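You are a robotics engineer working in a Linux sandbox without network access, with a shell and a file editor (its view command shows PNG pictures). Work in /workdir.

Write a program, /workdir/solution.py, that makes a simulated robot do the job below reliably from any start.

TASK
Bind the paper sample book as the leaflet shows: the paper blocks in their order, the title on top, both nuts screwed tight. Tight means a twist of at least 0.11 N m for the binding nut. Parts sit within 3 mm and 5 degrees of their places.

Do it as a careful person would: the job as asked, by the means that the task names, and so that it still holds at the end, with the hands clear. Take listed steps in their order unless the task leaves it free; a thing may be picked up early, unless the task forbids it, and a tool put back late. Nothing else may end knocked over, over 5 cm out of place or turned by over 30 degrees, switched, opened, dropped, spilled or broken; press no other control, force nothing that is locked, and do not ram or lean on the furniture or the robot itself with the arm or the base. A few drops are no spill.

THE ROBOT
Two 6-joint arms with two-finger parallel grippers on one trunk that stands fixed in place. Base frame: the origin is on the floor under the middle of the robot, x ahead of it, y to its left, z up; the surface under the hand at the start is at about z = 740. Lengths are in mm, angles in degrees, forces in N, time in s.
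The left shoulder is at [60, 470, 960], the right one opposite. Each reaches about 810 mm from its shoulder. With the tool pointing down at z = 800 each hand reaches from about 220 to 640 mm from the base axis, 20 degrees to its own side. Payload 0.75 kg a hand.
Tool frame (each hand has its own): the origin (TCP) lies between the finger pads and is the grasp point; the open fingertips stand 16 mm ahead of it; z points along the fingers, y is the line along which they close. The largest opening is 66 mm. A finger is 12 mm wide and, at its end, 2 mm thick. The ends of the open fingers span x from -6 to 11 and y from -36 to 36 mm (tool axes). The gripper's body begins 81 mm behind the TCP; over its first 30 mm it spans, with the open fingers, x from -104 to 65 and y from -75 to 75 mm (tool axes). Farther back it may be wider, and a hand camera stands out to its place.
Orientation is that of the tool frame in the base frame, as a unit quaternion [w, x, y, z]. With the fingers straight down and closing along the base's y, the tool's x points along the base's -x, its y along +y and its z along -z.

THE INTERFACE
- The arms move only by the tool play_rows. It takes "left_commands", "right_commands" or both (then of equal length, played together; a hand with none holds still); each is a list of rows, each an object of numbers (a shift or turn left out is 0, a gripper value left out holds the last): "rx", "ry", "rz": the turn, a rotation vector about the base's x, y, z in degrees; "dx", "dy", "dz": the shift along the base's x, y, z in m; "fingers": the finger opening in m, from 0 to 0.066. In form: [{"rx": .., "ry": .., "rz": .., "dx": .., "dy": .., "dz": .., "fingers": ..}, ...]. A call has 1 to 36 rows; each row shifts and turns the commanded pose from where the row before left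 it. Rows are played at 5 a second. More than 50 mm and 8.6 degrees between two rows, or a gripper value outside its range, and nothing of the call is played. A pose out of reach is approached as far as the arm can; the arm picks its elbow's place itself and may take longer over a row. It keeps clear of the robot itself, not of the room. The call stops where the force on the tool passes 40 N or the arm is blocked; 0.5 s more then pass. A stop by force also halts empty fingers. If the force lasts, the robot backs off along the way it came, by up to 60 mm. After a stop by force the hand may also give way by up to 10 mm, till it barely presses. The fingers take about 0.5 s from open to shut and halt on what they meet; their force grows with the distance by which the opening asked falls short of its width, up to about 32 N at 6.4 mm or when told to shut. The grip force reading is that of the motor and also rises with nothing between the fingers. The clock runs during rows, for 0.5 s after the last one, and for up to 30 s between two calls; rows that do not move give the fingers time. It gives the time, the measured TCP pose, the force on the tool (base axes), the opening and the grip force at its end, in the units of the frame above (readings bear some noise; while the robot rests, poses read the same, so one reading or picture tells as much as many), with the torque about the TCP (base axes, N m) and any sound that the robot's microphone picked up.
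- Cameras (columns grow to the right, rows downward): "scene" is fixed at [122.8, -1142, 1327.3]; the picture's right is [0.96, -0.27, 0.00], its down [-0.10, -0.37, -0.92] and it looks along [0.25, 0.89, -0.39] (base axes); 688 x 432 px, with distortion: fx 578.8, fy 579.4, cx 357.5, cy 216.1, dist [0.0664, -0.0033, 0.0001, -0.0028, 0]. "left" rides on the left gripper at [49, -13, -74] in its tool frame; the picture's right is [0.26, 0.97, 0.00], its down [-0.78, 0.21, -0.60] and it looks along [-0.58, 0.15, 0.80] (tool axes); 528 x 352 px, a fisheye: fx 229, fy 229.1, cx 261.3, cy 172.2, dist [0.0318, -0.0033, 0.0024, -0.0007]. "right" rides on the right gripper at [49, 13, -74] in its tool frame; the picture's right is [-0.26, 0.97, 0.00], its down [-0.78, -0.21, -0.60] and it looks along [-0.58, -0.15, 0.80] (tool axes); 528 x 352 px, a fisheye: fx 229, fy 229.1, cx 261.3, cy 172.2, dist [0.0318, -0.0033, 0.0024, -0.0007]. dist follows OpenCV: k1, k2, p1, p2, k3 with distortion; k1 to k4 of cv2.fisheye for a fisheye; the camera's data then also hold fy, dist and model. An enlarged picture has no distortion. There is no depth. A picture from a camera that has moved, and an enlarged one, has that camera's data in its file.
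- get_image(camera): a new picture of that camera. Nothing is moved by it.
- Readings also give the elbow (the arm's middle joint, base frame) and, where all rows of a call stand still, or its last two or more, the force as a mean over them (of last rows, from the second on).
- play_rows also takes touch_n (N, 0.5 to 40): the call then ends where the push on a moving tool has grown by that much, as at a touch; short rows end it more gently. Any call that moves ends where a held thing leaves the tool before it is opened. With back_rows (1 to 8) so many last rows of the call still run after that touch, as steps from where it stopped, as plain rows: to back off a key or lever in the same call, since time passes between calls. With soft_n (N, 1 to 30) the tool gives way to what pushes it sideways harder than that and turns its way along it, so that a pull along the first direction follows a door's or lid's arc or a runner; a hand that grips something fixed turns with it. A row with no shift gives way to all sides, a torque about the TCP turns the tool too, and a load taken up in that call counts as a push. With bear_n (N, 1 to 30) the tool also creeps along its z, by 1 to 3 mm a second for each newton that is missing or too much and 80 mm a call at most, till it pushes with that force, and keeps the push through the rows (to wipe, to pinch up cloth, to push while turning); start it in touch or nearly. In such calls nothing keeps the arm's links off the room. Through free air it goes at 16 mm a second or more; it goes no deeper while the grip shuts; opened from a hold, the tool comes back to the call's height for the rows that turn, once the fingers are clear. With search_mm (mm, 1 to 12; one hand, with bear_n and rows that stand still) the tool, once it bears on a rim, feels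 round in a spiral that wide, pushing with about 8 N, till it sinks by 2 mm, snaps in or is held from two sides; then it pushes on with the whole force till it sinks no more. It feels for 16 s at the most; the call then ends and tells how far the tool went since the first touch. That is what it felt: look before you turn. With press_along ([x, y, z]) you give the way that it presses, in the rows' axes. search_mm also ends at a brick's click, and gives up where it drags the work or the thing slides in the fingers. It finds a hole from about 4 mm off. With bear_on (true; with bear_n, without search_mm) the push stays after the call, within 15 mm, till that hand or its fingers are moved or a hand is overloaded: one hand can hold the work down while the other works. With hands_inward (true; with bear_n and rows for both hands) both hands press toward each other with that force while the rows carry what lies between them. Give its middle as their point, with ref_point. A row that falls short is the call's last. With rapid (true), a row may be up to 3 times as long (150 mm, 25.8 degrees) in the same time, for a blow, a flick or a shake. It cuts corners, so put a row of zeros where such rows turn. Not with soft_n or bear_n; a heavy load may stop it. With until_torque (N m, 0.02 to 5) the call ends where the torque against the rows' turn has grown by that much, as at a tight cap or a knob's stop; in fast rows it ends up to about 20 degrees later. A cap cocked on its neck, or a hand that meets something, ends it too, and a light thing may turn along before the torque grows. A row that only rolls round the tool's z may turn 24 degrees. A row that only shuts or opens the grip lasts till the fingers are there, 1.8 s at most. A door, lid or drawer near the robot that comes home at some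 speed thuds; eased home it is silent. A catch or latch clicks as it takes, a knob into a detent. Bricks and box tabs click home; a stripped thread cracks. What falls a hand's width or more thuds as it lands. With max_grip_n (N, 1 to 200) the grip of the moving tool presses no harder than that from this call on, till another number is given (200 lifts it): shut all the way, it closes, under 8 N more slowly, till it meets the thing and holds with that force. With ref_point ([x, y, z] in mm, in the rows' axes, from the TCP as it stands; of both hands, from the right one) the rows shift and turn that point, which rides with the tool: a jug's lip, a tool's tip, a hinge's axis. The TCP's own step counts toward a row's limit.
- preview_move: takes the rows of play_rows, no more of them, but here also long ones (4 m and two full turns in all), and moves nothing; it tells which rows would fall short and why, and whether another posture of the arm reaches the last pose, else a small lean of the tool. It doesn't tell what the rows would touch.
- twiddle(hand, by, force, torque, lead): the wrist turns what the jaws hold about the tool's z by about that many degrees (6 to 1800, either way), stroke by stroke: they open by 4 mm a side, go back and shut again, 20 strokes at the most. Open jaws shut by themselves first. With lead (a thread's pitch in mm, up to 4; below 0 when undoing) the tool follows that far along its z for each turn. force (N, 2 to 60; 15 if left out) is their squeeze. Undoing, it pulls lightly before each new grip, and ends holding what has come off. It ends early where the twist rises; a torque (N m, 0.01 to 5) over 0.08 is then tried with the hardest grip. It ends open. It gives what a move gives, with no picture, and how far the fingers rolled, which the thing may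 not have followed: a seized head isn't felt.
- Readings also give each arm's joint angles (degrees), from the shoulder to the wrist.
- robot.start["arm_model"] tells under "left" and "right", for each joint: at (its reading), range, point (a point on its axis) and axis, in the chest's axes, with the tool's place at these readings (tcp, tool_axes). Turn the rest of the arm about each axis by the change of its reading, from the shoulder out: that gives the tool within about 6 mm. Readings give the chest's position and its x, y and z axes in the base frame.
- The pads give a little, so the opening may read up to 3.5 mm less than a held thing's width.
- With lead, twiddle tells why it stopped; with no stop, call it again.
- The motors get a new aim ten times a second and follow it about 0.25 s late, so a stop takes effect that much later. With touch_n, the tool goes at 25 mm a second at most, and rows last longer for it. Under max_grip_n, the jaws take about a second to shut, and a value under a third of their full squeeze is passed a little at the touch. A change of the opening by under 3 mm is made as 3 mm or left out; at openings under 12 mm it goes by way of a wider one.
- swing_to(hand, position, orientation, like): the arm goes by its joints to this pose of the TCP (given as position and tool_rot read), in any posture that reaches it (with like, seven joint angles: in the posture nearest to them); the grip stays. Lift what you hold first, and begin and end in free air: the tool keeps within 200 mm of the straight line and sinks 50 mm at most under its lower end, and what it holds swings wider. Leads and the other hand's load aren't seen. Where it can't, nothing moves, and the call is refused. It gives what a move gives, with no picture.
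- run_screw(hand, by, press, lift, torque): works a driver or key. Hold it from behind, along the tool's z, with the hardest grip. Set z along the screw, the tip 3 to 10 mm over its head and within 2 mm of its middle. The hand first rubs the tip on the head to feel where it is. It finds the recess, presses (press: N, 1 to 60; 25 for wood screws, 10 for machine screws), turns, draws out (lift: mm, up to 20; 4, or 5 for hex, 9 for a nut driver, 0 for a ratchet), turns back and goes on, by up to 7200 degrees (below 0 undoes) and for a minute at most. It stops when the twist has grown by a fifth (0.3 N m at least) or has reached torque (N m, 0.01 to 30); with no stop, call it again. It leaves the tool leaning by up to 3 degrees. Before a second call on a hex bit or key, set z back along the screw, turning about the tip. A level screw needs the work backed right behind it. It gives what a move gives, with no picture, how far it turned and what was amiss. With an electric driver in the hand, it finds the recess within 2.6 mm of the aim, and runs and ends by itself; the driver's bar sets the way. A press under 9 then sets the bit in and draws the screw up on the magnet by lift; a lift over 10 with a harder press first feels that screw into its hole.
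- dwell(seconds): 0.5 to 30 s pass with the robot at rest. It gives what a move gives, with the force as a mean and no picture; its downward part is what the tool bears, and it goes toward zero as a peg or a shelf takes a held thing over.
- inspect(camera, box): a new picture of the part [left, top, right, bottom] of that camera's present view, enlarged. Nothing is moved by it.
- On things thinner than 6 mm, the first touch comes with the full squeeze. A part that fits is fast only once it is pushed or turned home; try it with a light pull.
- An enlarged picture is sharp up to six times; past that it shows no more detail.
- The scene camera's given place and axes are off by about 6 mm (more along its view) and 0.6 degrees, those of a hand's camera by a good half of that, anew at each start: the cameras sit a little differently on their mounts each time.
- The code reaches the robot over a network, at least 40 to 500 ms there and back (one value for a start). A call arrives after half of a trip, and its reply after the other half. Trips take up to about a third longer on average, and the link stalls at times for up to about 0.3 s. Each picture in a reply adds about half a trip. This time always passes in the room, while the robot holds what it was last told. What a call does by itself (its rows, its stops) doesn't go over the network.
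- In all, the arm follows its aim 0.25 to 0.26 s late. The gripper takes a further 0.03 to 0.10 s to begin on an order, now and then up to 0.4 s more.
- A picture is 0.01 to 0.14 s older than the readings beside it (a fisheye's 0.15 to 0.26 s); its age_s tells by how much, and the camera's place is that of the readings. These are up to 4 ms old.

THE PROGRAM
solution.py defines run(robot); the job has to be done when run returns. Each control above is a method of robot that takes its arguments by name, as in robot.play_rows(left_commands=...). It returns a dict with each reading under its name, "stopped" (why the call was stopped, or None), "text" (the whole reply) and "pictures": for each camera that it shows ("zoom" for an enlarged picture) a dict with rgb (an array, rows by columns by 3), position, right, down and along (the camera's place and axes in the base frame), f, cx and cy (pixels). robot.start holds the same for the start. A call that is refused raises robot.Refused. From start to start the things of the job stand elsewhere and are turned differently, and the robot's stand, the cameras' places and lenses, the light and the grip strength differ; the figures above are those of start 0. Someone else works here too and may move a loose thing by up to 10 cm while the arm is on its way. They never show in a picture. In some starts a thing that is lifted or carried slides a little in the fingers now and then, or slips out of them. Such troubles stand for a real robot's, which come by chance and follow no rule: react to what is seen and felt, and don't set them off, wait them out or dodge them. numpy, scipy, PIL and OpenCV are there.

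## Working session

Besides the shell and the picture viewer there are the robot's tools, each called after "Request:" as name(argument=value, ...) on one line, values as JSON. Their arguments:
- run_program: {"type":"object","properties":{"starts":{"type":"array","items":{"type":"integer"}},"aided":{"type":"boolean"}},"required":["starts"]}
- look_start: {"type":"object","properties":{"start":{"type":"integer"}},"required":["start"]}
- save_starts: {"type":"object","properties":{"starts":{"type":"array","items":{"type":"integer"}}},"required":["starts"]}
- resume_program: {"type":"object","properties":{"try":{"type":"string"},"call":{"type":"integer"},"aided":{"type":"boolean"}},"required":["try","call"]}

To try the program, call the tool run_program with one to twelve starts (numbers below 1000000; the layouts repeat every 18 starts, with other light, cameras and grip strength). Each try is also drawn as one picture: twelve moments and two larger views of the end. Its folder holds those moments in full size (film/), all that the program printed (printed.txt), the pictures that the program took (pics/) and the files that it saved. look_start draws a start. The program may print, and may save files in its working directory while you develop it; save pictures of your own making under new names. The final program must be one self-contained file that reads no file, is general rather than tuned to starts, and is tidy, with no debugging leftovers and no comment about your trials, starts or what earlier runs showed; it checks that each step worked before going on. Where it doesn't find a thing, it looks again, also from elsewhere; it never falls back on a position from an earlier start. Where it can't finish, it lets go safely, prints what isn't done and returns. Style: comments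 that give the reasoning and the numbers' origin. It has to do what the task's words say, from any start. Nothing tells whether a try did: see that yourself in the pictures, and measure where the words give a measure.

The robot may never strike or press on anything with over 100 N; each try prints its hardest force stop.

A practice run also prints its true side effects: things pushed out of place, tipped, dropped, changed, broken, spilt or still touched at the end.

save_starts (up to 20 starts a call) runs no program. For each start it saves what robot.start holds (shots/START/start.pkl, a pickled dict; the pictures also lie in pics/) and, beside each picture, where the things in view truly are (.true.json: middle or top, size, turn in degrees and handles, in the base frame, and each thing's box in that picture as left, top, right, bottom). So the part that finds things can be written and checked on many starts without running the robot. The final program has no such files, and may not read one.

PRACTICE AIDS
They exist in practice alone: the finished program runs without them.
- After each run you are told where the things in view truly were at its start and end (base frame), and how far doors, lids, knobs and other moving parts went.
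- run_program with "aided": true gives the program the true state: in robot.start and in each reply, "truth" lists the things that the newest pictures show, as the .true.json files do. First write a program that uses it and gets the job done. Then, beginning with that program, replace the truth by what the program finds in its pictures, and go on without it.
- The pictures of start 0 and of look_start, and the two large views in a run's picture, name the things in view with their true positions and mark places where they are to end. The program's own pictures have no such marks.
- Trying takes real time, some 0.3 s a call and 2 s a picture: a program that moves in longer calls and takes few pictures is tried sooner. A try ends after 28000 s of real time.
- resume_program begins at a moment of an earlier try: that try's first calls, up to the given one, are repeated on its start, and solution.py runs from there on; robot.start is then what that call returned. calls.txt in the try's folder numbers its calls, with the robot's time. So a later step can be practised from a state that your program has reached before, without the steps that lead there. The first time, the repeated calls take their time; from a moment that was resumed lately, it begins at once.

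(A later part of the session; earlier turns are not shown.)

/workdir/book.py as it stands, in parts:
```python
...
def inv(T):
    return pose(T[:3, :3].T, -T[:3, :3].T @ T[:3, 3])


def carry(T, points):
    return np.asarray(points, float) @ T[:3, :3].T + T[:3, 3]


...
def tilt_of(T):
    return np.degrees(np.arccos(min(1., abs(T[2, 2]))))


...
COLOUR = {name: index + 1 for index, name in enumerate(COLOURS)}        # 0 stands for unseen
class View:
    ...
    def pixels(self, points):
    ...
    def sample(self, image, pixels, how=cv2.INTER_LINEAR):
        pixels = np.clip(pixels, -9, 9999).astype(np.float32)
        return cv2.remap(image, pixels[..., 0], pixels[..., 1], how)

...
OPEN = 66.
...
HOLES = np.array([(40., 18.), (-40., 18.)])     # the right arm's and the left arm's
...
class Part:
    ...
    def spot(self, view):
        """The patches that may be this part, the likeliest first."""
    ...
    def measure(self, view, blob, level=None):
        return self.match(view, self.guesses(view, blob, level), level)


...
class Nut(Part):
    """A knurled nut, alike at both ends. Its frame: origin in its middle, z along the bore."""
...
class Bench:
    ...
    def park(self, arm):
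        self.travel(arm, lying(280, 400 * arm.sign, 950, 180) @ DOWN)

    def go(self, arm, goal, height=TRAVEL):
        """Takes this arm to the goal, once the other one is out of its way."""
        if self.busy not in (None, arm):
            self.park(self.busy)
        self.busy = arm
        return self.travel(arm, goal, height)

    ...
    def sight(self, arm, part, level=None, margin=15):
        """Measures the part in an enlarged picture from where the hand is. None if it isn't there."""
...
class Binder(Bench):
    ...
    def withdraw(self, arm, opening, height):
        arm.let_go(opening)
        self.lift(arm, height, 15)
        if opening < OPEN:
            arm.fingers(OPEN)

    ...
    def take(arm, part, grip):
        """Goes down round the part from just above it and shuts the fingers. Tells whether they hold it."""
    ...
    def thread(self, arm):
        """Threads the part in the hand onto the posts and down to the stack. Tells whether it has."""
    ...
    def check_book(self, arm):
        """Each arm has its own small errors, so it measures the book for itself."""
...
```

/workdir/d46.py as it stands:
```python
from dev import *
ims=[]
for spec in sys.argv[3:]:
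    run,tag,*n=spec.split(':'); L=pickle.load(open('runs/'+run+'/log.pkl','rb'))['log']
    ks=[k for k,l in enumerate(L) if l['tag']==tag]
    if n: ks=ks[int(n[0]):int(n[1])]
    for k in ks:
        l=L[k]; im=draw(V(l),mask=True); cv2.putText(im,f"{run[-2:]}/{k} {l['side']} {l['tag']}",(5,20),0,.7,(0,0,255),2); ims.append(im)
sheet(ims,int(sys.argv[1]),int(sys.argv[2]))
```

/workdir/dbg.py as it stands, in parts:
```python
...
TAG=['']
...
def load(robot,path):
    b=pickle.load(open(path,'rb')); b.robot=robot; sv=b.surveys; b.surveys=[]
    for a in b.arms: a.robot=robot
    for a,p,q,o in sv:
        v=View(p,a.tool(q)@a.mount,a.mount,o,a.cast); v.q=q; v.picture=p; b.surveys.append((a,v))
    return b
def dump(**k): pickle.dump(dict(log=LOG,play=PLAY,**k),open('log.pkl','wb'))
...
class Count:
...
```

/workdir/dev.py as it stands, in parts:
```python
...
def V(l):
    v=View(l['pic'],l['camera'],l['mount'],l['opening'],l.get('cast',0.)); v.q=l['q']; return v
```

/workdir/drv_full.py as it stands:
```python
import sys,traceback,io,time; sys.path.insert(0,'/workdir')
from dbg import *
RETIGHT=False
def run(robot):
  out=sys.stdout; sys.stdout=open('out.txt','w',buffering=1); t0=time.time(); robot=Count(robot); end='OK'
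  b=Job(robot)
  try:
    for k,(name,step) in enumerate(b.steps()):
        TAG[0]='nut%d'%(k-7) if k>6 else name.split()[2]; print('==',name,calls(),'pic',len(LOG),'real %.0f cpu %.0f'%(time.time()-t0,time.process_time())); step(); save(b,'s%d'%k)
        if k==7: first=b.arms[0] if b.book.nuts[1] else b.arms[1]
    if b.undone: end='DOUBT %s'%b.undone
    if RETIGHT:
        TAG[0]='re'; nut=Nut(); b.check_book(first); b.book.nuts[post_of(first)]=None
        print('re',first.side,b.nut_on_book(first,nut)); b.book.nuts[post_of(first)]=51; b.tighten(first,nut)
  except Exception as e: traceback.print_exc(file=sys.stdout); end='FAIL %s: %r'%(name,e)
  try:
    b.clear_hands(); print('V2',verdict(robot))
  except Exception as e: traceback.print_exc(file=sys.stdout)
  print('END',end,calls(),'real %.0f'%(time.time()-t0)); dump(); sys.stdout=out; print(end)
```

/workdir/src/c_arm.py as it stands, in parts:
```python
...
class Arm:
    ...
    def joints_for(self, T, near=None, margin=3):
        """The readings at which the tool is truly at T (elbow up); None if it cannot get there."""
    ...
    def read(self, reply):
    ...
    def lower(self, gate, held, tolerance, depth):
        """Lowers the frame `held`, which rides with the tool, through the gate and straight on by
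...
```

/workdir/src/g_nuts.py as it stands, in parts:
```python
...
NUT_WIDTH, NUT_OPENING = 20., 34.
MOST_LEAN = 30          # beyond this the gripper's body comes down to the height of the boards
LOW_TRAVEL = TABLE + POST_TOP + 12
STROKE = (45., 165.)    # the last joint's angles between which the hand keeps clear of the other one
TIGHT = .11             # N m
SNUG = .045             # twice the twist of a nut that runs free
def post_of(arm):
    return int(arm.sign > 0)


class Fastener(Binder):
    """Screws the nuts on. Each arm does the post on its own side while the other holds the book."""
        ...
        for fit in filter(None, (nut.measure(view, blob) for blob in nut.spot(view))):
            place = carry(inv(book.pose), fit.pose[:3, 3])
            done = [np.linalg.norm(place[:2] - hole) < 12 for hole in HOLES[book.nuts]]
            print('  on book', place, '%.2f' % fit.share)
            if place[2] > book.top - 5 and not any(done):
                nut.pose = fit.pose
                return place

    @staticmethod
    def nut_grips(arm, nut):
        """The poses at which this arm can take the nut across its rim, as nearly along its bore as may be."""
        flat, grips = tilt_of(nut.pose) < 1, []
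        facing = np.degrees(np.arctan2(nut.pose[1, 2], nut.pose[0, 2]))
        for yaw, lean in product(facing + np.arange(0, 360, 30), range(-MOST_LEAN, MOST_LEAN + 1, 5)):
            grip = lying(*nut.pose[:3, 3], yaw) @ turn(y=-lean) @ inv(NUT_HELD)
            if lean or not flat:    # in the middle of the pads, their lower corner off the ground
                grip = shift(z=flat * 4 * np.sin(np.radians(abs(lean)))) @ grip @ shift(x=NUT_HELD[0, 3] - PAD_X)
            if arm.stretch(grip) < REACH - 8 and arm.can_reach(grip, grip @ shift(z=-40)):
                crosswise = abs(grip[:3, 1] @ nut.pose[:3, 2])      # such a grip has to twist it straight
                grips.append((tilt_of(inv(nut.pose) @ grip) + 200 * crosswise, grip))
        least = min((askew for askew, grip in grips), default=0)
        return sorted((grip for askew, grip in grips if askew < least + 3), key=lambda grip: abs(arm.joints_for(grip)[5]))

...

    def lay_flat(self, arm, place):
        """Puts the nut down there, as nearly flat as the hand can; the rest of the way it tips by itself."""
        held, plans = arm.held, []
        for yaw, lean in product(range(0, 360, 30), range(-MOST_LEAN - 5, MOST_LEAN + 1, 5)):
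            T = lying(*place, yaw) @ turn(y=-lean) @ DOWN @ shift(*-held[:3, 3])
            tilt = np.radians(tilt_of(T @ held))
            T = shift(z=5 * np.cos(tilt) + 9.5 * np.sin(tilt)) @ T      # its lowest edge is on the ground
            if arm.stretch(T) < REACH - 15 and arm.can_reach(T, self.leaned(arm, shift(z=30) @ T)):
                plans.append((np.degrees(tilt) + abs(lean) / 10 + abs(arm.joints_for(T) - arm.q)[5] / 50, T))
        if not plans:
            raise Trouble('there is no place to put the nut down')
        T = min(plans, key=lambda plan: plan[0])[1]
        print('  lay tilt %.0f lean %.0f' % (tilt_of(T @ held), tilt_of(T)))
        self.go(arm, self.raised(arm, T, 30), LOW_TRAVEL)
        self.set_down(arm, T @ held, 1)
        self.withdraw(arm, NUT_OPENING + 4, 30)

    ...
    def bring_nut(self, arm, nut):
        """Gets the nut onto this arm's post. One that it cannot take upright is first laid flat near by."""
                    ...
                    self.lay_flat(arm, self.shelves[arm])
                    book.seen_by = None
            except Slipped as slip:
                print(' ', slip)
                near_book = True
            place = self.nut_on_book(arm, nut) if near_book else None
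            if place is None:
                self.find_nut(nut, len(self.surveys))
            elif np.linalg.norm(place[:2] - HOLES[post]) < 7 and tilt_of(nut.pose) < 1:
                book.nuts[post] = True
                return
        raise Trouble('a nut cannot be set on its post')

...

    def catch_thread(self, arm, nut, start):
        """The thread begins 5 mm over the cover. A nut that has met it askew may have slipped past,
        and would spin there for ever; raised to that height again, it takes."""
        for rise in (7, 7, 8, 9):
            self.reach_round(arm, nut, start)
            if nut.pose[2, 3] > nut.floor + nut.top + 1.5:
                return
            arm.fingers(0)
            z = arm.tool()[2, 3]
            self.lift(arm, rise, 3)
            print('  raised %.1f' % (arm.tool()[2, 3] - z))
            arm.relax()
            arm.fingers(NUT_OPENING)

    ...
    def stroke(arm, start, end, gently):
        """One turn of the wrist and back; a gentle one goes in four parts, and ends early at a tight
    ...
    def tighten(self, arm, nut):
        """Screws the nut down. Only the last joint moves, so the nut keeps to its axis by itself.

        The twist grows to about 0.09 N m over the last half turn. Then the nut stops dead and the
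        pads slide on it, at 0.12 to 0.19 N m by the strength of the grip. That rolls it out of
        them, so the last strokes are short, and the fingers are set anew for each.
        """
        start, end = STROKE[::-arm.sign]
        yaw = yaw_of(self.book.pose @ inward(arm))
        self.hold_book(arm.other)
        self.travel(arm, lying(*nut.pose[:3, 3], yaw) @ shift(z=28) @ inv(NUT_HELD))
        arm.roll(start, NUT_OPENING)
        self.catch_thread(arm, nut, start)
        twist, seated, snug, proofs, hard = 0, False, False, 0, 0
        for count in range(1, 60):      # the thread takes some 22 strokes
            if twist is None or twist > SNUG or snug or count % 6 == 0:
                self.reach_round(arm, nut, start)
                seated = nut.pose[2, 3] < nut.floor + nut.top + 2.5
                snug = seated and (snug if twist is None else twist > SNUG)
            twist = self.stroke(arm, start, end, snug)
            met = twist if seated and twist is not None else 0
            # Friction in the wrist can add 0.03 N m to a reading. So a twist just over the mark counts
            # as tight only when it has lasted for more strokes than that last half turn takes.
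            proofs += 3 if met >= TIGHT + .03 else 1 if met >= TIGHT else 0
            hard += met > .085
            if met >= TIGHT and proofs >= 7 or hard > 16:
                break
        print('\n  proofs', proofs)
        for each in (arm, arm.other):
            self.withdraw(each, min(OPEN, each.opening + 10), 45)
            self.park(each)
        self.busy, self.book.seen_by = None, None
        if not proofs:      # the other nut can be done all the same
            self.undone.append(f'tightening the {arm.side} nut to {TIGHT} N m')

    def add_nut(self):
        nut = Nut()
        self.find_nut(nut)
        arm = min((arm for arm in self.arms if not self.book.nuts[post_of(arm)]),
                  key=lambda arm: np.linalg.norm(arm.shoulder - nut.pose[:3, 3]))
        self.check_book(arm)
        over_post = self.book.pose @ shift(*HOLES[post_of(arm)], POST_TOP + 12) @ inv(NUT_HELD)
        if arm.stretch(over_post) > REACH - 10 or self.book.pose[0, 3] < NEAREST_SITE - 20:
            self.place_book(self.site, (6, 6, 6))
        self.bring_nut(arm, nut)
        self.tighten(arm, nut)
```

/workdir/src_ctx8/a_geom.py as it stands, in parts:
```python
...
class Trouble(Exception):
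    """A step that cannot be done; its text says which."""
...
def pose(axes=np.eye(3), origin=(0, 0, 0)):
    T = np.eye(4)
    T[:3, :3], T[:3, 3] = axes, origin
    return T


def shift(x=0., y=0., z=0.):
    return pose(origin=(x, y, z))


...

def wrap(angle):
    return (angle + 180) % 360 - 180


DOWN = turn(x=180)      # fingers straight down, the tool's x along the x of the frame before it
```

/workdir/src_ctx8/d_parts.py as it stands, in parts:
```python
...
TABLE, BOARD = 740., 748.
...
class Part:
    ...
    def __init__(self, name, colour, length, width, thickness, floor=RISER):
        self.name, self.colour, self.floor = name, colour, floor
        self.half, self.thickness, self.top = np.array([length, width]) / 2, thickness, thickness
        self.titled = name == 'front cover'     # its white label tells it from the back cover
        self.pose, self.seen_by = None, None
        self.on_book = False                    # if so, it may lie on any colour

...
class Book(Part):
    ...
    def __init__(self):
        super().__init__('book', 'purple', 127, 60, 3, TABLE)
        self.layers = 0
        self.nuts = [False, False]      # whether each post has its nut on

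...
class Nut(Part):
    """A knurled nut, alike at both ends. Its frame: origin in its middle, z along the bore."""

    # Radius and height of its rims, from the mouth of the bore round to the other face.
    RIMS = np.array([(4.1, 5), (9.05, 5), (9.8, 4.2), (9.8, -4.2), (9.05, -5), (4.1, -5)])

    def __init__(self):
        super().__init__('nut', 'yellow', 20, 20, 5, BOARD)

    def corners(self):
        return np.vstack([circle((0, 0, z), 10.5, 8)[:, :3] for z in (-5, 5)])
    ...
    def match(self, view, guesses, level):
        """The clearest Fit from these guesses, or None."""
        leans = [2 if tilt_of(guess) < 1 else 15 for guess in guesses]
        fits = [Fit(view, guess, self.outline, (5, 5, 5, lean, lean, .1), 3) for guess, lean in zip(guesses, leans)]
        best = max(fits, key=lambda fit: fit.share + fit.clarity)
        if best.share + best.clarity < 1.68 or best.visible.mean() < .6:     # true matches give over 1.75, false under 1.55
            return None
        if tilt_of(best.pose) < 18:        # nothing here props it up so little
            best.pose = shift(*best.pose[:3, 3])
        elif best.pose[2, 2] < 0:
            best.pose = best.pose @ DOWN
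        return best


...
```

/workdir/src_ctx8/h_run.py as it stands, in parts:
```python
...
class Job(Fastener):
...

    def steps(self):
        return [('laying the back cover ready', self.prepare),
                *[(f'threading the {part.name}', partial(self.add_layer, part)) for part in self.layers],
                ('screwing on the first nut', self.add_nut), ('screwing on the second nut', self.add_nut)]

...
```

View /workdir/view/a.png

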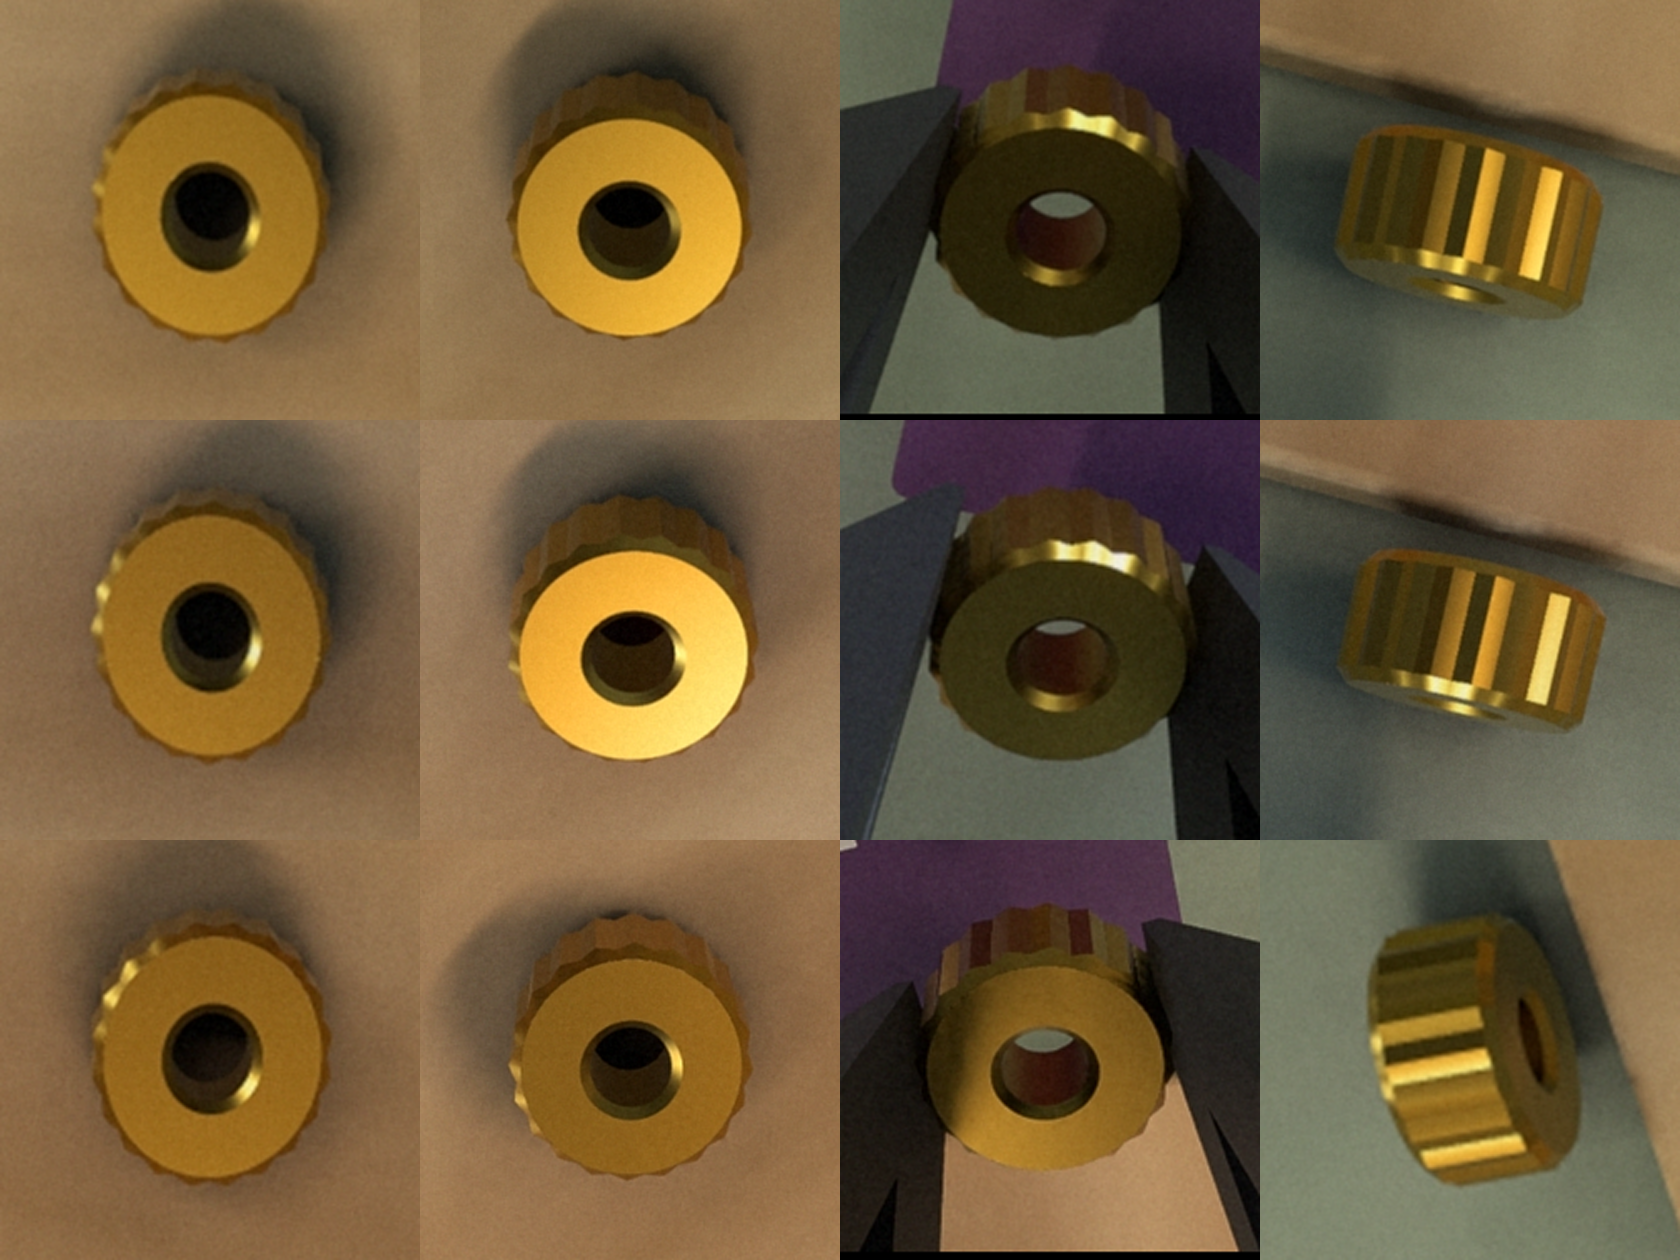

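```bash
cd /workdir && cat > d65.py <<'E'
from dev import *
import glob
def radii(fit):
    v=fit.view; T=fit.pose
    r=np.arange(2.5,10,.025); a=np.radians(np.arange(0,360,4))
    P=np.dstack([np.outer(np.cos(a),r),np.outer(np.sin(a),r),np.full((len(a),len(r)),5.)])
    im=v.sample(v.light,v.pixels(carry(T,P)),cv2.INTER_CUBIC).sum(2)
    face=np.median(im[:,(r>5)&(r<6)],1)[:,None]
    g=abs(ndimage.gaussian_filter1d(im,4,axis=1,order=1))/face
    out=[]
    for lo,hi in((3.6,4.7),(8.5,9.45)):
        m=(r>lo)&(r<hi); k=g[:,m].argmax(1); R=r[m][k]; w=np.minimum(g[:,m].max(1),.02)*((k>0)&(k<m.sum()-1))
        A=np.c_[np.ones_like(a),np.cos(a),np.sin(a)]
        for _ in range(5):
            x=np.linalg.lstsq(A*w[:,None],R*w,rcond=None)[0]; e=A@x-R; w=w/(1+(e/.15)**2)**.5
        out.append(x[0])
    return out
for d in ['runs/050_start55','runs/042_start19','runs/050_start51','runs/050_start58','runs/050_start60']:
    L=pickle.load(open(d+'/log.pkl','rb'))['log']; res={}
    for k,l in enumerate(L):
        if not l['tag'].startswith('nut') or l['pic'].get('model')=='fisheye' or not 30<l['opening']<45: continue
        if len(res.get(l['tag'],[]))>=6: continue
        v=V(l); n=Nut(); T=l['camera']@inv(l['mount']); n.on_book=l['opening']<36; n.floor=787 if n.on_book else 748
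        bl=n.spot(v)
        if not bl: continue
        f=n.measure(v,bl[0],0)
        if f and tilt_of(f.pose)<1:
            a,b=radii(f); res.setdefault(l['tag'],[]).append('%d:%.2f'%(k,a/b*9.05))
    print(d,res,flush=True)
E
OMP_NUM_THREADS=1 timeout 500 python d65.py
```

```text
runs/050_start55 {'nut0': ['56:4.22', '59:4.17', '63:4.22', '64:4.20', '65:4.21', '66:4.21'], 'nut1': ['81:4.22', '85:3.99', '86:4.15', '87:4.17', '88:4.13', '89:4.15']}
runs/042_start19 {'nut0': ['75:4.22', '78:4.18', '82:4.22', '83:4.21', '84:4.20', '85:4.20'], 'nut1': ['105:4.21', '109:4.19', '110:4.16', '111:4.18', '112:4.20', '113:4.17']}
runs/050_start51 {'nut0': ['63:4.22', '67:4.19', '68:4.16', '69:4.18', '70:4.18', '71:4.17'], 'nut1': ['90:4.23', '93:4.20', '97:4.22', '98:4.22', '99:4.21', '100:4.22']}
runs/050_start58 {'nut0': ['62:4.21', '66:4.22', '67:4.21', '68:4.21', '69:4.21', '70:4.21'], 'nut1': ['81:4.22', '85:4.20', '86:4.15', '87:4.17', '88:4.18', '89:4.16']}
runs/050_start60 {'nut0': ['65:4.21', '69:4.22', '70:4.21', '71:4.20', '72:4.21', '73:4.20'], 'nut1': ['81:4.21', '85:4.20', '86:4.17', '87:4.17', '88:4.18', '89:4.16']}
```

```bash
cd /workdir
cat > ed.py <<'E'
def sub(f,a,b):
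    s=open('/workdir/src/'+f).read(); assert s.count(a)==1,(f,a,s.count(a)); open('/workdir/src/'+f,'w').write(s.replace(a,b))
def cut(f,a,b):
    s=open('/workdir/src/'+f).read(); i=s.index(a); j=s.index(b,i); open('/workdir/src/'+f,'w').write(s[:i]+s[j:])
E
python - <<'E'
from ed import *
cut('g_nuts.py','    def catch_thread','    @staticmethod\n    def stroke(')
sub('a_geom.py','''def wrap(angle):''','''def upset_of(T):
    """Like the tilt, but on to 180 for a frame that is upside down."""
    return tilt_of(T) if T[2, 2] > 0 else 180 - tilt_of(T)


def wrap(angle):''')
sub('d_parts.py','''    """A knurled nut, alike at both ends. Its frame: origin in its middle, z along the bore."""''',
'''    """A knurled nut. Its frame: origin in its middle, z along the bore toward its top.

    Its faces look alike, but it takes the thread only with its top up. So `up` keeps track of the
    way that the top is believed to face.
    """''')
sub('d_parts.py','''        super().__init__('nut', 'yellow', 20, 20, 5, BOARD)
''','''        super().__init__('nut', 'yellow', 20, 20, 5, BOARD)
        self.up = np.array([0., 0., 1.])
''')
sub('d_parts.py','''        elif best.pose[2, 2] < 0:
            best.pose = best.pose @ DOWN
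        return best
''','''        # One that stands on its rim beside a board has toppled off it, top first.
        around = np.array(list(product(range(-24, 25, 4), range(-24, 25, 4), [0])))
        pixels = view.pixels(around + (*best.pose[:2, 3], BOARD))
        wood = view.sample(view.colours, pixels[None], cv2.INTER_NEAREST)[0] == COLOUR['wood']
        if best.pose[:3, 2] @ (self.up - wood @ around / len(around) / 9) < 0:      # a board to one side weighs 0.7
            best.pose = best.pose @ DOWN
        return best
''')
sub('g_nuts.py','''MOST_LEAN = 30          # beyond this the gripper's body comes down to the height of the boards
''','''# How far the hand leans at a nut. Past 35 degrees, or 45 toward the camera, its body comes down to the boards.
LEANS, WIDE_LEANS = range(-30, 31, 5), range(-45, 36, 5)
''')
sub('g_nuts.py','''        """The poses at which this arm can take the nut across its rim, as nearly along its bore as may be."""''',
'''        """The poses at which this arm can take the nut across its rim, as nearly from its top as may be."""''')
sub('g_nuts.py','''product(facing + np.arange(0, 360, 30), range(-MOST_LEAN, MOST_LEAN + 1, 5)):''','''product(facing + np.arange(0, 360, 30), WIDE_LEANS if upset_of(nut.pose) > 110 else LEANS):''')
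sub('g_nuts.py','''grips.append((tilt_of(inv(nut.pose) @ grip) + 200 * crosswise, grip))''','''grips.append((upset_of(inv(nut.pose) @ grip @ DOWN) + 200 * crosswise, grip))''')
sub('g_nuts.py','''    def lay_flat(self, arm, place):
        """Puts the nut down there, as nearly flat as the hand can; the rest of the way it tips by itself."""
        held, plans = arm.held, []
        for yaw, lean in product(range(0, 360, 30), range(-MOST_LEAN - 5, MOST_LEAN + 1, 5)):''','''    def lay_flat(self, arm, place):
        """Puts the nut down there, its top as nearly up as the hand can; the rest of the way it tips by
        itself. One that lay upside down gets no farther than onto its rim, and needs a second go."""
        held, plans = arm.held, []
        for yaw, lean in product(range(0, 360, 30), WIDE_LEANS if held[2, 2] > 0 else range(-35, 31, 5)):''')
sub('g_nuts.py','''plans.append((np.degrees(tilt) + abs(lean) / 10''','''plans.append((upset_of(T @ held) + abs(lean) / 10''')
sub('g_nuts.py','''        print('  lay tilt %.0f lean %.0f' % (tilt_of(T @ held), tilt_of(T)))
''','''        print('  lay tilt %.0f lean %.0f' % (upset_of(T @ held), tilt_of(T)))
        arm.load.up = (T @ held)[:3, 2]
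''')
sub('g_nuts.py','''< 7 and tilt_of(nut.pose) < 1:''','''< 7 and upset_of(nut.pose) < 1:''')
sub('g_nuts.py','''        """Screws the nut down. Only the last joint moves, so the nut keeps to its axis by itself.
''','''        """Screws the nut down, and tells whether it took the thread. Only the last joint moves, so the
        nut keeps to its axis by itself.
''')
sub('g_nuts.py','''        self.catch_thread(arm, nut, start)
        twist, seated, snug, proofs, hard = 0, False, False, 0, 0
        for count in range(1, 60):      # the thread takes some 22 strokes''','''        twist, snug, proofs, hard, idle = None, False, 0, 0, 0
        for count in range(60):     # the thread takes some 22 strokes''')
sub('g_nuts.py','''            if met >= TIGHT and proofs >= 7 or hard > 16:
                break
''','''            idle += seated and twist is not None and twist < SNUG
            loose = idle > 16 and not hard      # 12 strokes at most bring it from there to the cover
            if met >= TIGHT and proofs >= 7 or hard > 16 or loose:
                break
''')
sub('g_nuts.py','''        if not proofs:      # the other nut can be done all the same
            self.undone.append(f'tightening the {arm.side} nut to {TIGHT} N m')
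''','''        if not proofs and not loose:        # the other nut can be done all the same
            self.undone.append(f'tightening the {arm.side} nut to {TIGHT} N m')
        return not loose
''')
sub('g_nuts.py','''        self.bring_nut(arm, nut)
        self.tighten(arm, nut)
''','''        for _ in range(3):
            self.bring_nut(arm, nut)
            if self.tighten(arm, nut):
                return
            self.check_book(arm)
            self.book.nuts[post_of(arm)] = False
            nut.pose, nut.up = nut.pose @ DOWN, np.array([0., 0., -1.])     # it has to be turned over
        raise Trouble('a nut does not take the thread')
''')
E
python build.py && cat > drv_catch.py <<'E'
import sys,traceback,time; sys.path.insert(0,'/workdir')
from dbg import *
def run(robot):
  out=sys.stdout; sys.stdout=open('out.txt','w',buffering=1); robot=Count(robot); end='OK'
  R='/workdir/runs/050_start55/'
  b=load(robot,R+'s7.pkl'); P=[p for p in pickle.load(open(R+'log.pkl','rb'))['play'] if p['t']<=1012.5]
  for a in b.arms:
      a.read(robot.start); p=[p for p in P if p['side']==a.side and p['qc'] is not None][-1]; a.command=p['qc']; a.anchored=True
  arm=b.arms[0]; b.book.nuts=[True,True]
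  nut=Nut(); nut.on_book=True; nut.floor=789.2; nut.pose=shift(400.85,40.17,793.5)
  try:
    TAG[0]='re'
    for each in (arm, arm.other):
        b.withdraw(each, min(OPEN, each.opening + 10), 45); b.park(each)
    b.busy, b.book.seen_by = None, None
    b.check_book(arm); b.book.nuts[1]=False; nut.pose, nut.up = nut.pose @ DOWN, np.array([0., 0., -1.])
    b.bring_nut(arm,nut)
  except Exception as e: traceback.print_exc(file=sys.stdout); end='FAIL %r'%e
  dump(); sys.stdout=out; print(end)
E
cp drv_catch.py solution.py; cat > d66.py <<'E'
from dev import *
for d,ks in (('runs/050_start55',(76,78,80)),('runs/042_start19',(100,101,102))):
    L=pickle.load(open(d+'/log.pkl','rb'))['log']
    for k in ks:
        l=L[k]
        if l['pic'].get('model')=='fisheye': continue
        v=V(l); n=Nut(); f=n.measure(v,n.spot(v)[0]); 
        around = np.array(list(product(range(-24, 25, 4), range(-24, 25, 4), [0]))); wood = v.sample(v.colours, v.pixels(around + (*f.pose[:2, 3], BOARD))[None], cv2.INTER_NEAREST)[0] == COLOUR['wood']
        print(d,k,f.pose[:3,3],f.pose[:3,2],wood@around/len(around)/9)
b=pickle.load(open('runs/050_start55/s7.pkl','rb')); a=b.arms[0]
n=Nut(); n.pose=shift(400,40,793)@DOWN; G=Fastener.nut_grips(a,n)
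for g in G: print(g[:3,2],g[:3,0],a.joints_for(g))
E
OMP_NUM_THREADS=1 timeout 300 python d66.py
```

```text
runs/050_start55 76 [466.75 219.68 751.83] [-0.02 -1.    0.01] [0.01 0.61 0.  ]
runs/050_start55 78 [467.89 218.83 752.7 ] [-0.05 -0.99 -0.11] [0.05 0.64 0.  ]
runs/050_start55 80 [448.88 364.73 751.88] [0. 0. 1.] [-0.01  0.01  0.  ]
runs/042_start19 100 [469.04 219.81 751.26] [-0.02 -1.    0.  ] [0.   0.62 0.  ]Traceback (most recent call last):
  File "/workdir/d66.py", line 7, in <module>
    v=V(l); n=Nut(); f=n.measure(v,n.spot(v)[0]);
                                   ~~~~~~~~~^^^
IndexError: list index out of range
```

```bash
cd /workdir && sed -i 's/(100,101,102)/(100,102)/' d66.py && OMP_NUM_THREADS=1 timeout 300 python d66.py
```

```text
runs/050_start55 76 [466.75 219.68 751.83] [-0.02 -1.    0.01] [0.01 0.61 0.  ]
runs/050_start55 78 [467.89 218.83 752.7 ] [-0.05 -0.99 -0.11] [0.05 0.64 0.  ]
runs/050_start55 80 [448.88 364.73 751.88] [0. 0. 1.] [-0.01  0.01  0.  ]
runs/042_start19 100 [469.04 219.81 751.26] [-0.02 -1.    0.  ] [0.   0.62 0.  ]
runs/042_start19 102 [468.05 217.17 753.35] [-0.02 -1.   -0.02] [0.   0.61 0.  ]
[ 0.71 -0.   -0.71] [-0.71  0.   -0.71] [ 64.67  41.63  89.   -57.27  48.56 107.56]
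[ 0.61 -0.35 -0.71] [-0.61  0.35 -0.71] [ 58.01  34.14 104.67 -85.56  21.64 109.82]
[-0.   -0.71 -0.71] [ 0.    0.71 -0.71] [  38.56   37.62   97.37   76.15   36.36 -110.19]
[ 0.61  0.35 -0.71] [-0.61 -0.35 -0.71] [ 65.94  54.64  62.2  -41.88  77.43 112.55]
[-0.35 -0.61 -0.71] [ 0.35  0.61 -0.71] [  34.99   48.11   75.61   56.61   64.26 -113.53]
[ 0.35 -0.61 -0.71] [-0.35  0.61 -0.71] [  47.45   32.7   107.72  125.83   10.9  -131.58]
```

Request:
resume_program(try="050_start55", call=634)

```text
start 55: the program ran to its end; ended at 1183 s after 89 calls; force stops 0; side effects: none; picture: runs/053_start55/film.png
truly, at the start (base frame, mm): back cover middle [487.0, 40.0, 768.0], turned -125.0 degrees; blue paper block middle [482.0, -239.0, 760.0], turned -90.0 degrees; green paper block middle [400.0, 361.0, 760.0], turned -92.0 degrees; yellow paper block middle [590.0, 355.0, 760.0], turned -95.0 degrees; pink paper block middle [387.0, -240.0, 760.0], turned -90.0 degrees; white paper block middle [495.0, 358.0, 760.0], turned -92.0 degrees; front cover middle [577.0, -238.0, 757.0], turned -92.0 degrees; binding nut middle [463.0, 214.0, 750.0], turned 179.0 degrees; binding nut middle [594.0, -119.0, 753.0], turned 71.0 degrees; cover board middle [472.0, -229.0, 748.0], turned -89.0 degrees
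truly, at the end (base frame, mm): back cover middle [378.0, -4.0, 768.0], turned -89.0 degrees; blue paper block middle [378.0, -4.0, 747.0], turned -89.0 degrees; green paper block middle [379.0, -4.0, 755.0], turned -89.0 degrees; yellow paper block middle [378.0, -3.0, 763.0], turned -89.0 degrees; pink paper block middle [378.0, -3.0, 771.0], turned -89.0 degrees; white paper block middle [378.0, -4.0, 779.0], turned -89.0 degrees; front cover middle [378.0, -3.0, 784.0], turned -89.0 degrees; binding nut middle [396.0, 36.0, 797.0], turned 110.0 degrees; binding nut middle [396.0, -44.0, 791.0], turned 140.0 degrees; cover board middle [472.0, -229.0, 748.0], turned -89.0 degrees; paper board middle [486.0, 348.0, 748.0], turned -92.0 degrees
OK
```

```bash
cd /workdir; cat runs/053_start55/out.txt | cut -c1-250 | head -60; OMP_NUM_THREADS=1 timeout 200 python d46.py 4 420 053_start55:re:0:16
```

```text
  nut [400.87  39.7  793.78] [ 0. -0. -1.] moved [ 0.02 -0.47  0.28]
  nut miss [ 0.25  0.38 -0.06  0.02  0.11  0.04] lean 45
  lay tilt 100 lean 35
  nut [451.35 368.43 756.13] [ 0.48 -0.88  0.03] moved [-2.1   1.01  5.98]
  nut miss [ 0.8   0.82  0.49  0.02 -0.13  0.18] lean 30
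  lay tilt 28 lean 30
  nut [450.24 369.77 753.44] [0. 0. 1.] moved [-0.15 -1.18  1.92]
  nut miss [ 0.4   0.82  0.82  0.06 -0.03  0.05] lean 0
  held [ 0.19  0.24 12.65] tilt 2.1 share 1.01 0.97
  rough [-1.52 -0.93 -0.53  0.31 -0.11  0.65] 0.98 post [ 0.87  0.08 -0.01] 1.00
  nut depth 5.6 6/1.8 6/1.0 6/0.6 5/0.1 5/0.2 4/0.3 1/0.2 0/0.8 -2/0.5 -5/1.7 -5/0.4 -5/0.3 -5/0.3 -5/0.3 -5/0.3 -6/0.4 push 8.1
  on book [-39.22  19.58  56.82] 0.92
```

View /workdir/view/a.png

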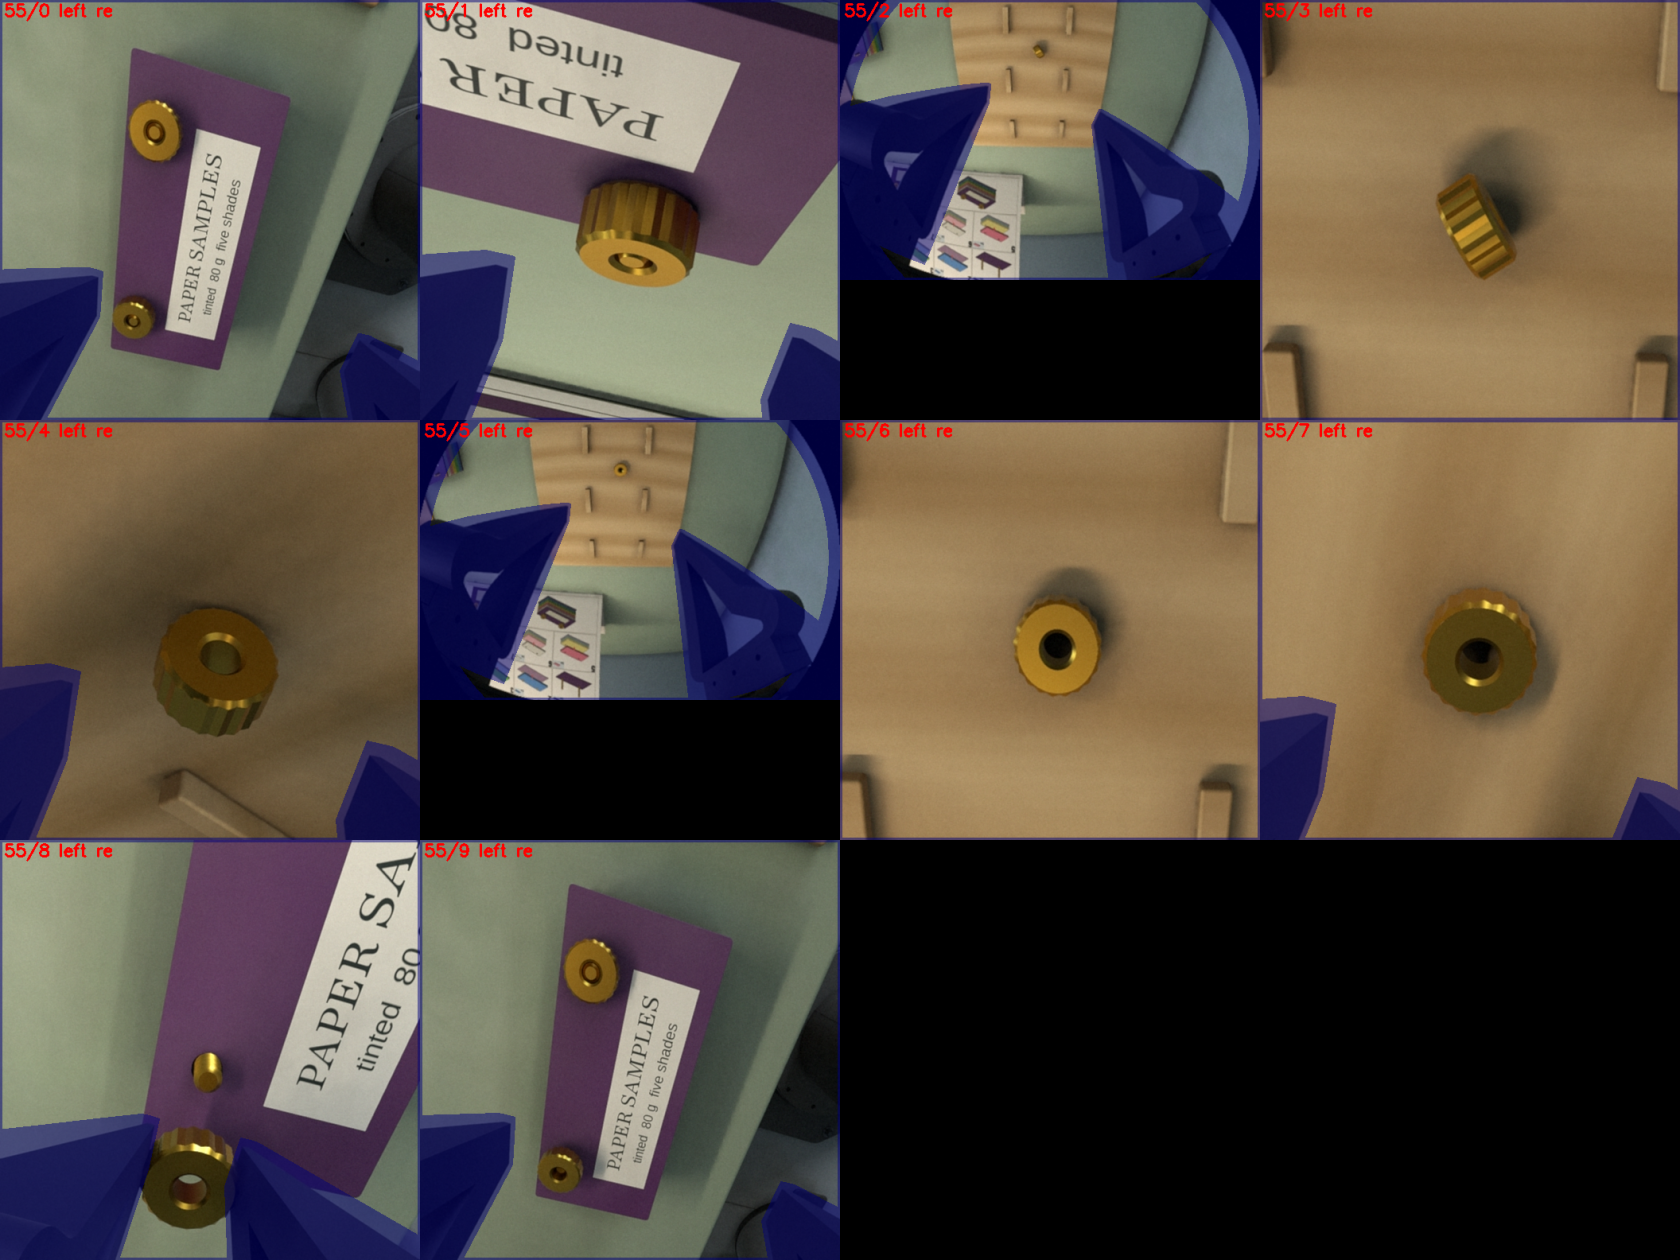

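View /workdir/runs/050_start57/film.png

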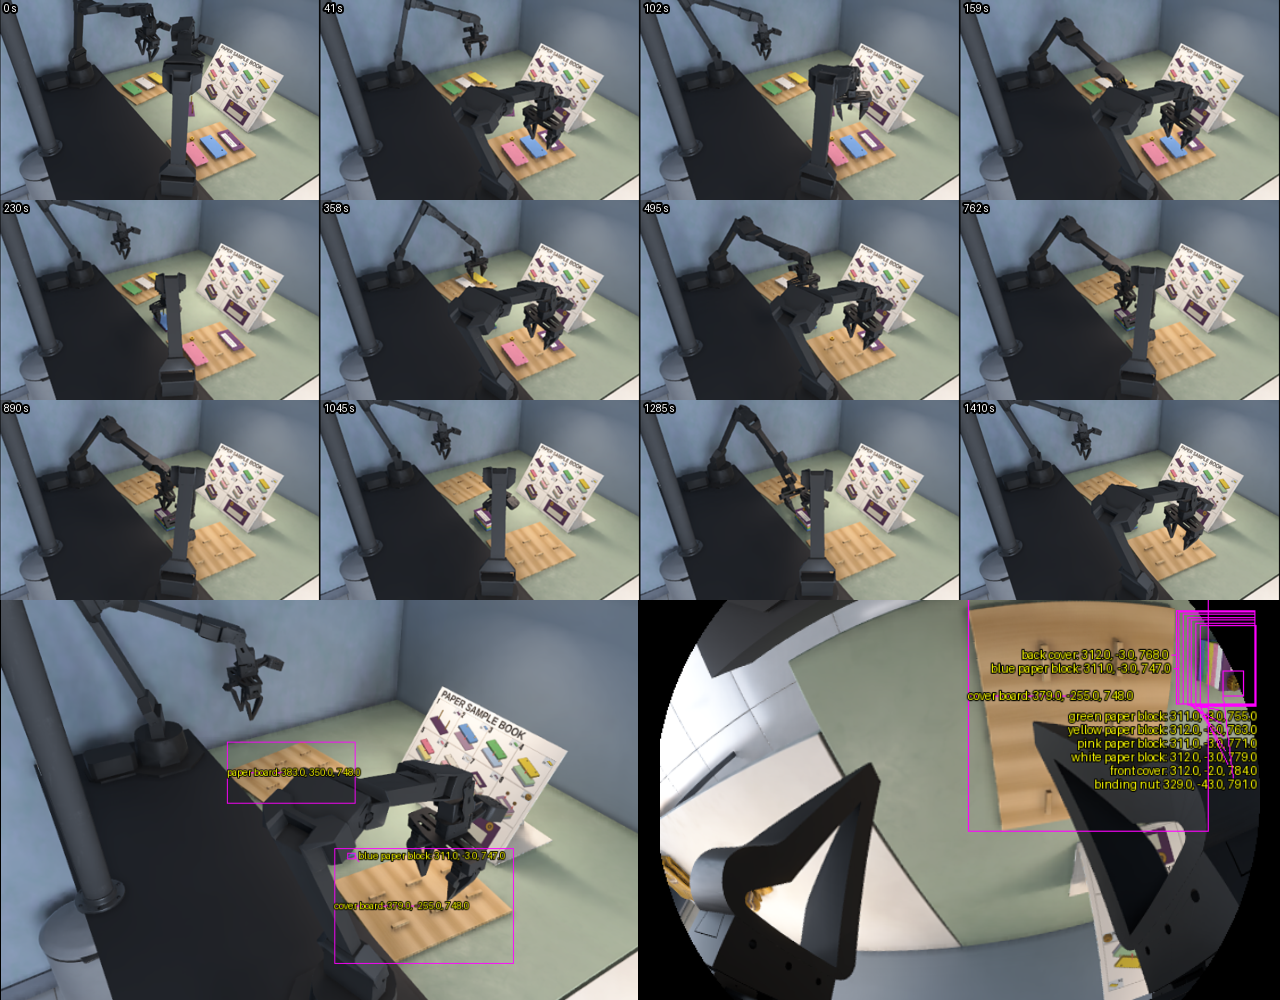

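```bash
cd /workdir && for f in runs/042_*/out.txt runs/043_*/out.txt runs/050_*/out.txt; do awk -v f=$f '/^==/{if(n>1||s)o=o" "name":"n"/"s; name=$4; n=0; s=0} /pick miss/{n++} /stopped.*(left the|has left|slipped|no longer)/{s++} END{if(n>1||s)o=o" "name":"n"/"s; if(o!="")print substr(f,6,11),o}' $f; done; grep -h "stopped" runs/042_*/out.txt runs/043_*/out.txt runs/050_*/out.txt | sed -E 's/[0-9]+/N/g' | sort | uniq -c | cut -c1-220
```

```text
042_start19  green:2/0 white:2/0
042_start26  yellow:2/0
042_start27  blue:2/1 green:3/2 pink:2/1 the:0/1
042_start29  blue:2/0 white:2/1 front:2/0
042_start33  pink:3/2 front:2/1
042_start35  the:0/1
043_start36  pink:3/1
043_start40  blue:2/1
043_start41  back:0/1
043_start42  back:0/1 yellow:2/1
043_start48  the:0/1
043_start50  yellow:2/1
050_start52  blue:3/2
050_start54  the:0/2
050_start60  white:2/1
050_start61  blue:2/1 the:0/1
050_start62  white:2/1 the:0/1
     10    [stopped N play_rows: stopped in row N (left hand): the held thing left the tool; the commanded pose is now the measured one]
      1    [stopped N play_rows: stopped in row N (right hand): the force on the tool passed its limit at N N (the readings are from after the stop); the commanded pose is now the measured one]
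     12    [stopped N play_rows: stopped in row N (right hand): the held thing left the tool; the commanded pose is now the measured one]
      1  N.N/N   [stopped N play_rows: stopped in row N (left hand): the held thing left the tool; the commanded pose is now the measured one]
      3  N.N/N N.N/N   [stopped N play_rows: stopped in row N (right hand): the held thing left the tool; the commanded pose is now the measured one]
```

```bash
cd /workdir && python - <<'E'
from ed import *
sub('h_run.py','''    def steps(self):''','''    def look_over(self):
        """A last look at the whole: the title on top, and a nut down on the cover at each post."""
        arm, book, nut = self.arms[0], self.book, Nut()
        self.check_book(arm)
        nut.on_book, nut.floor = True, book.pose[2, 3] + book.top
        for hole in HOLES:
            nut.pose = book.pose @ shift(*hole, book.top + nut.top)
            if not self.sight(arm, nut, 0) or nut.pose[2, 3] > nut.floor + nut.top + 3:
                raise Trouble('a nut is not to be seen down on the cover')
            print('  last', carry(inv(book.pose), nut.pose[:3, 3]))

    def steps(self):''')
sub('h_run.py','''('screwing on the second nut', self.add_nut)]''','''('screwing on the second nut', self.add_nut),
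                ('looking the book over', self.look_over)]''')
E
python build.py && cp drv_full.py solution.py && python -c "import book"
```

```text
(no output)
```

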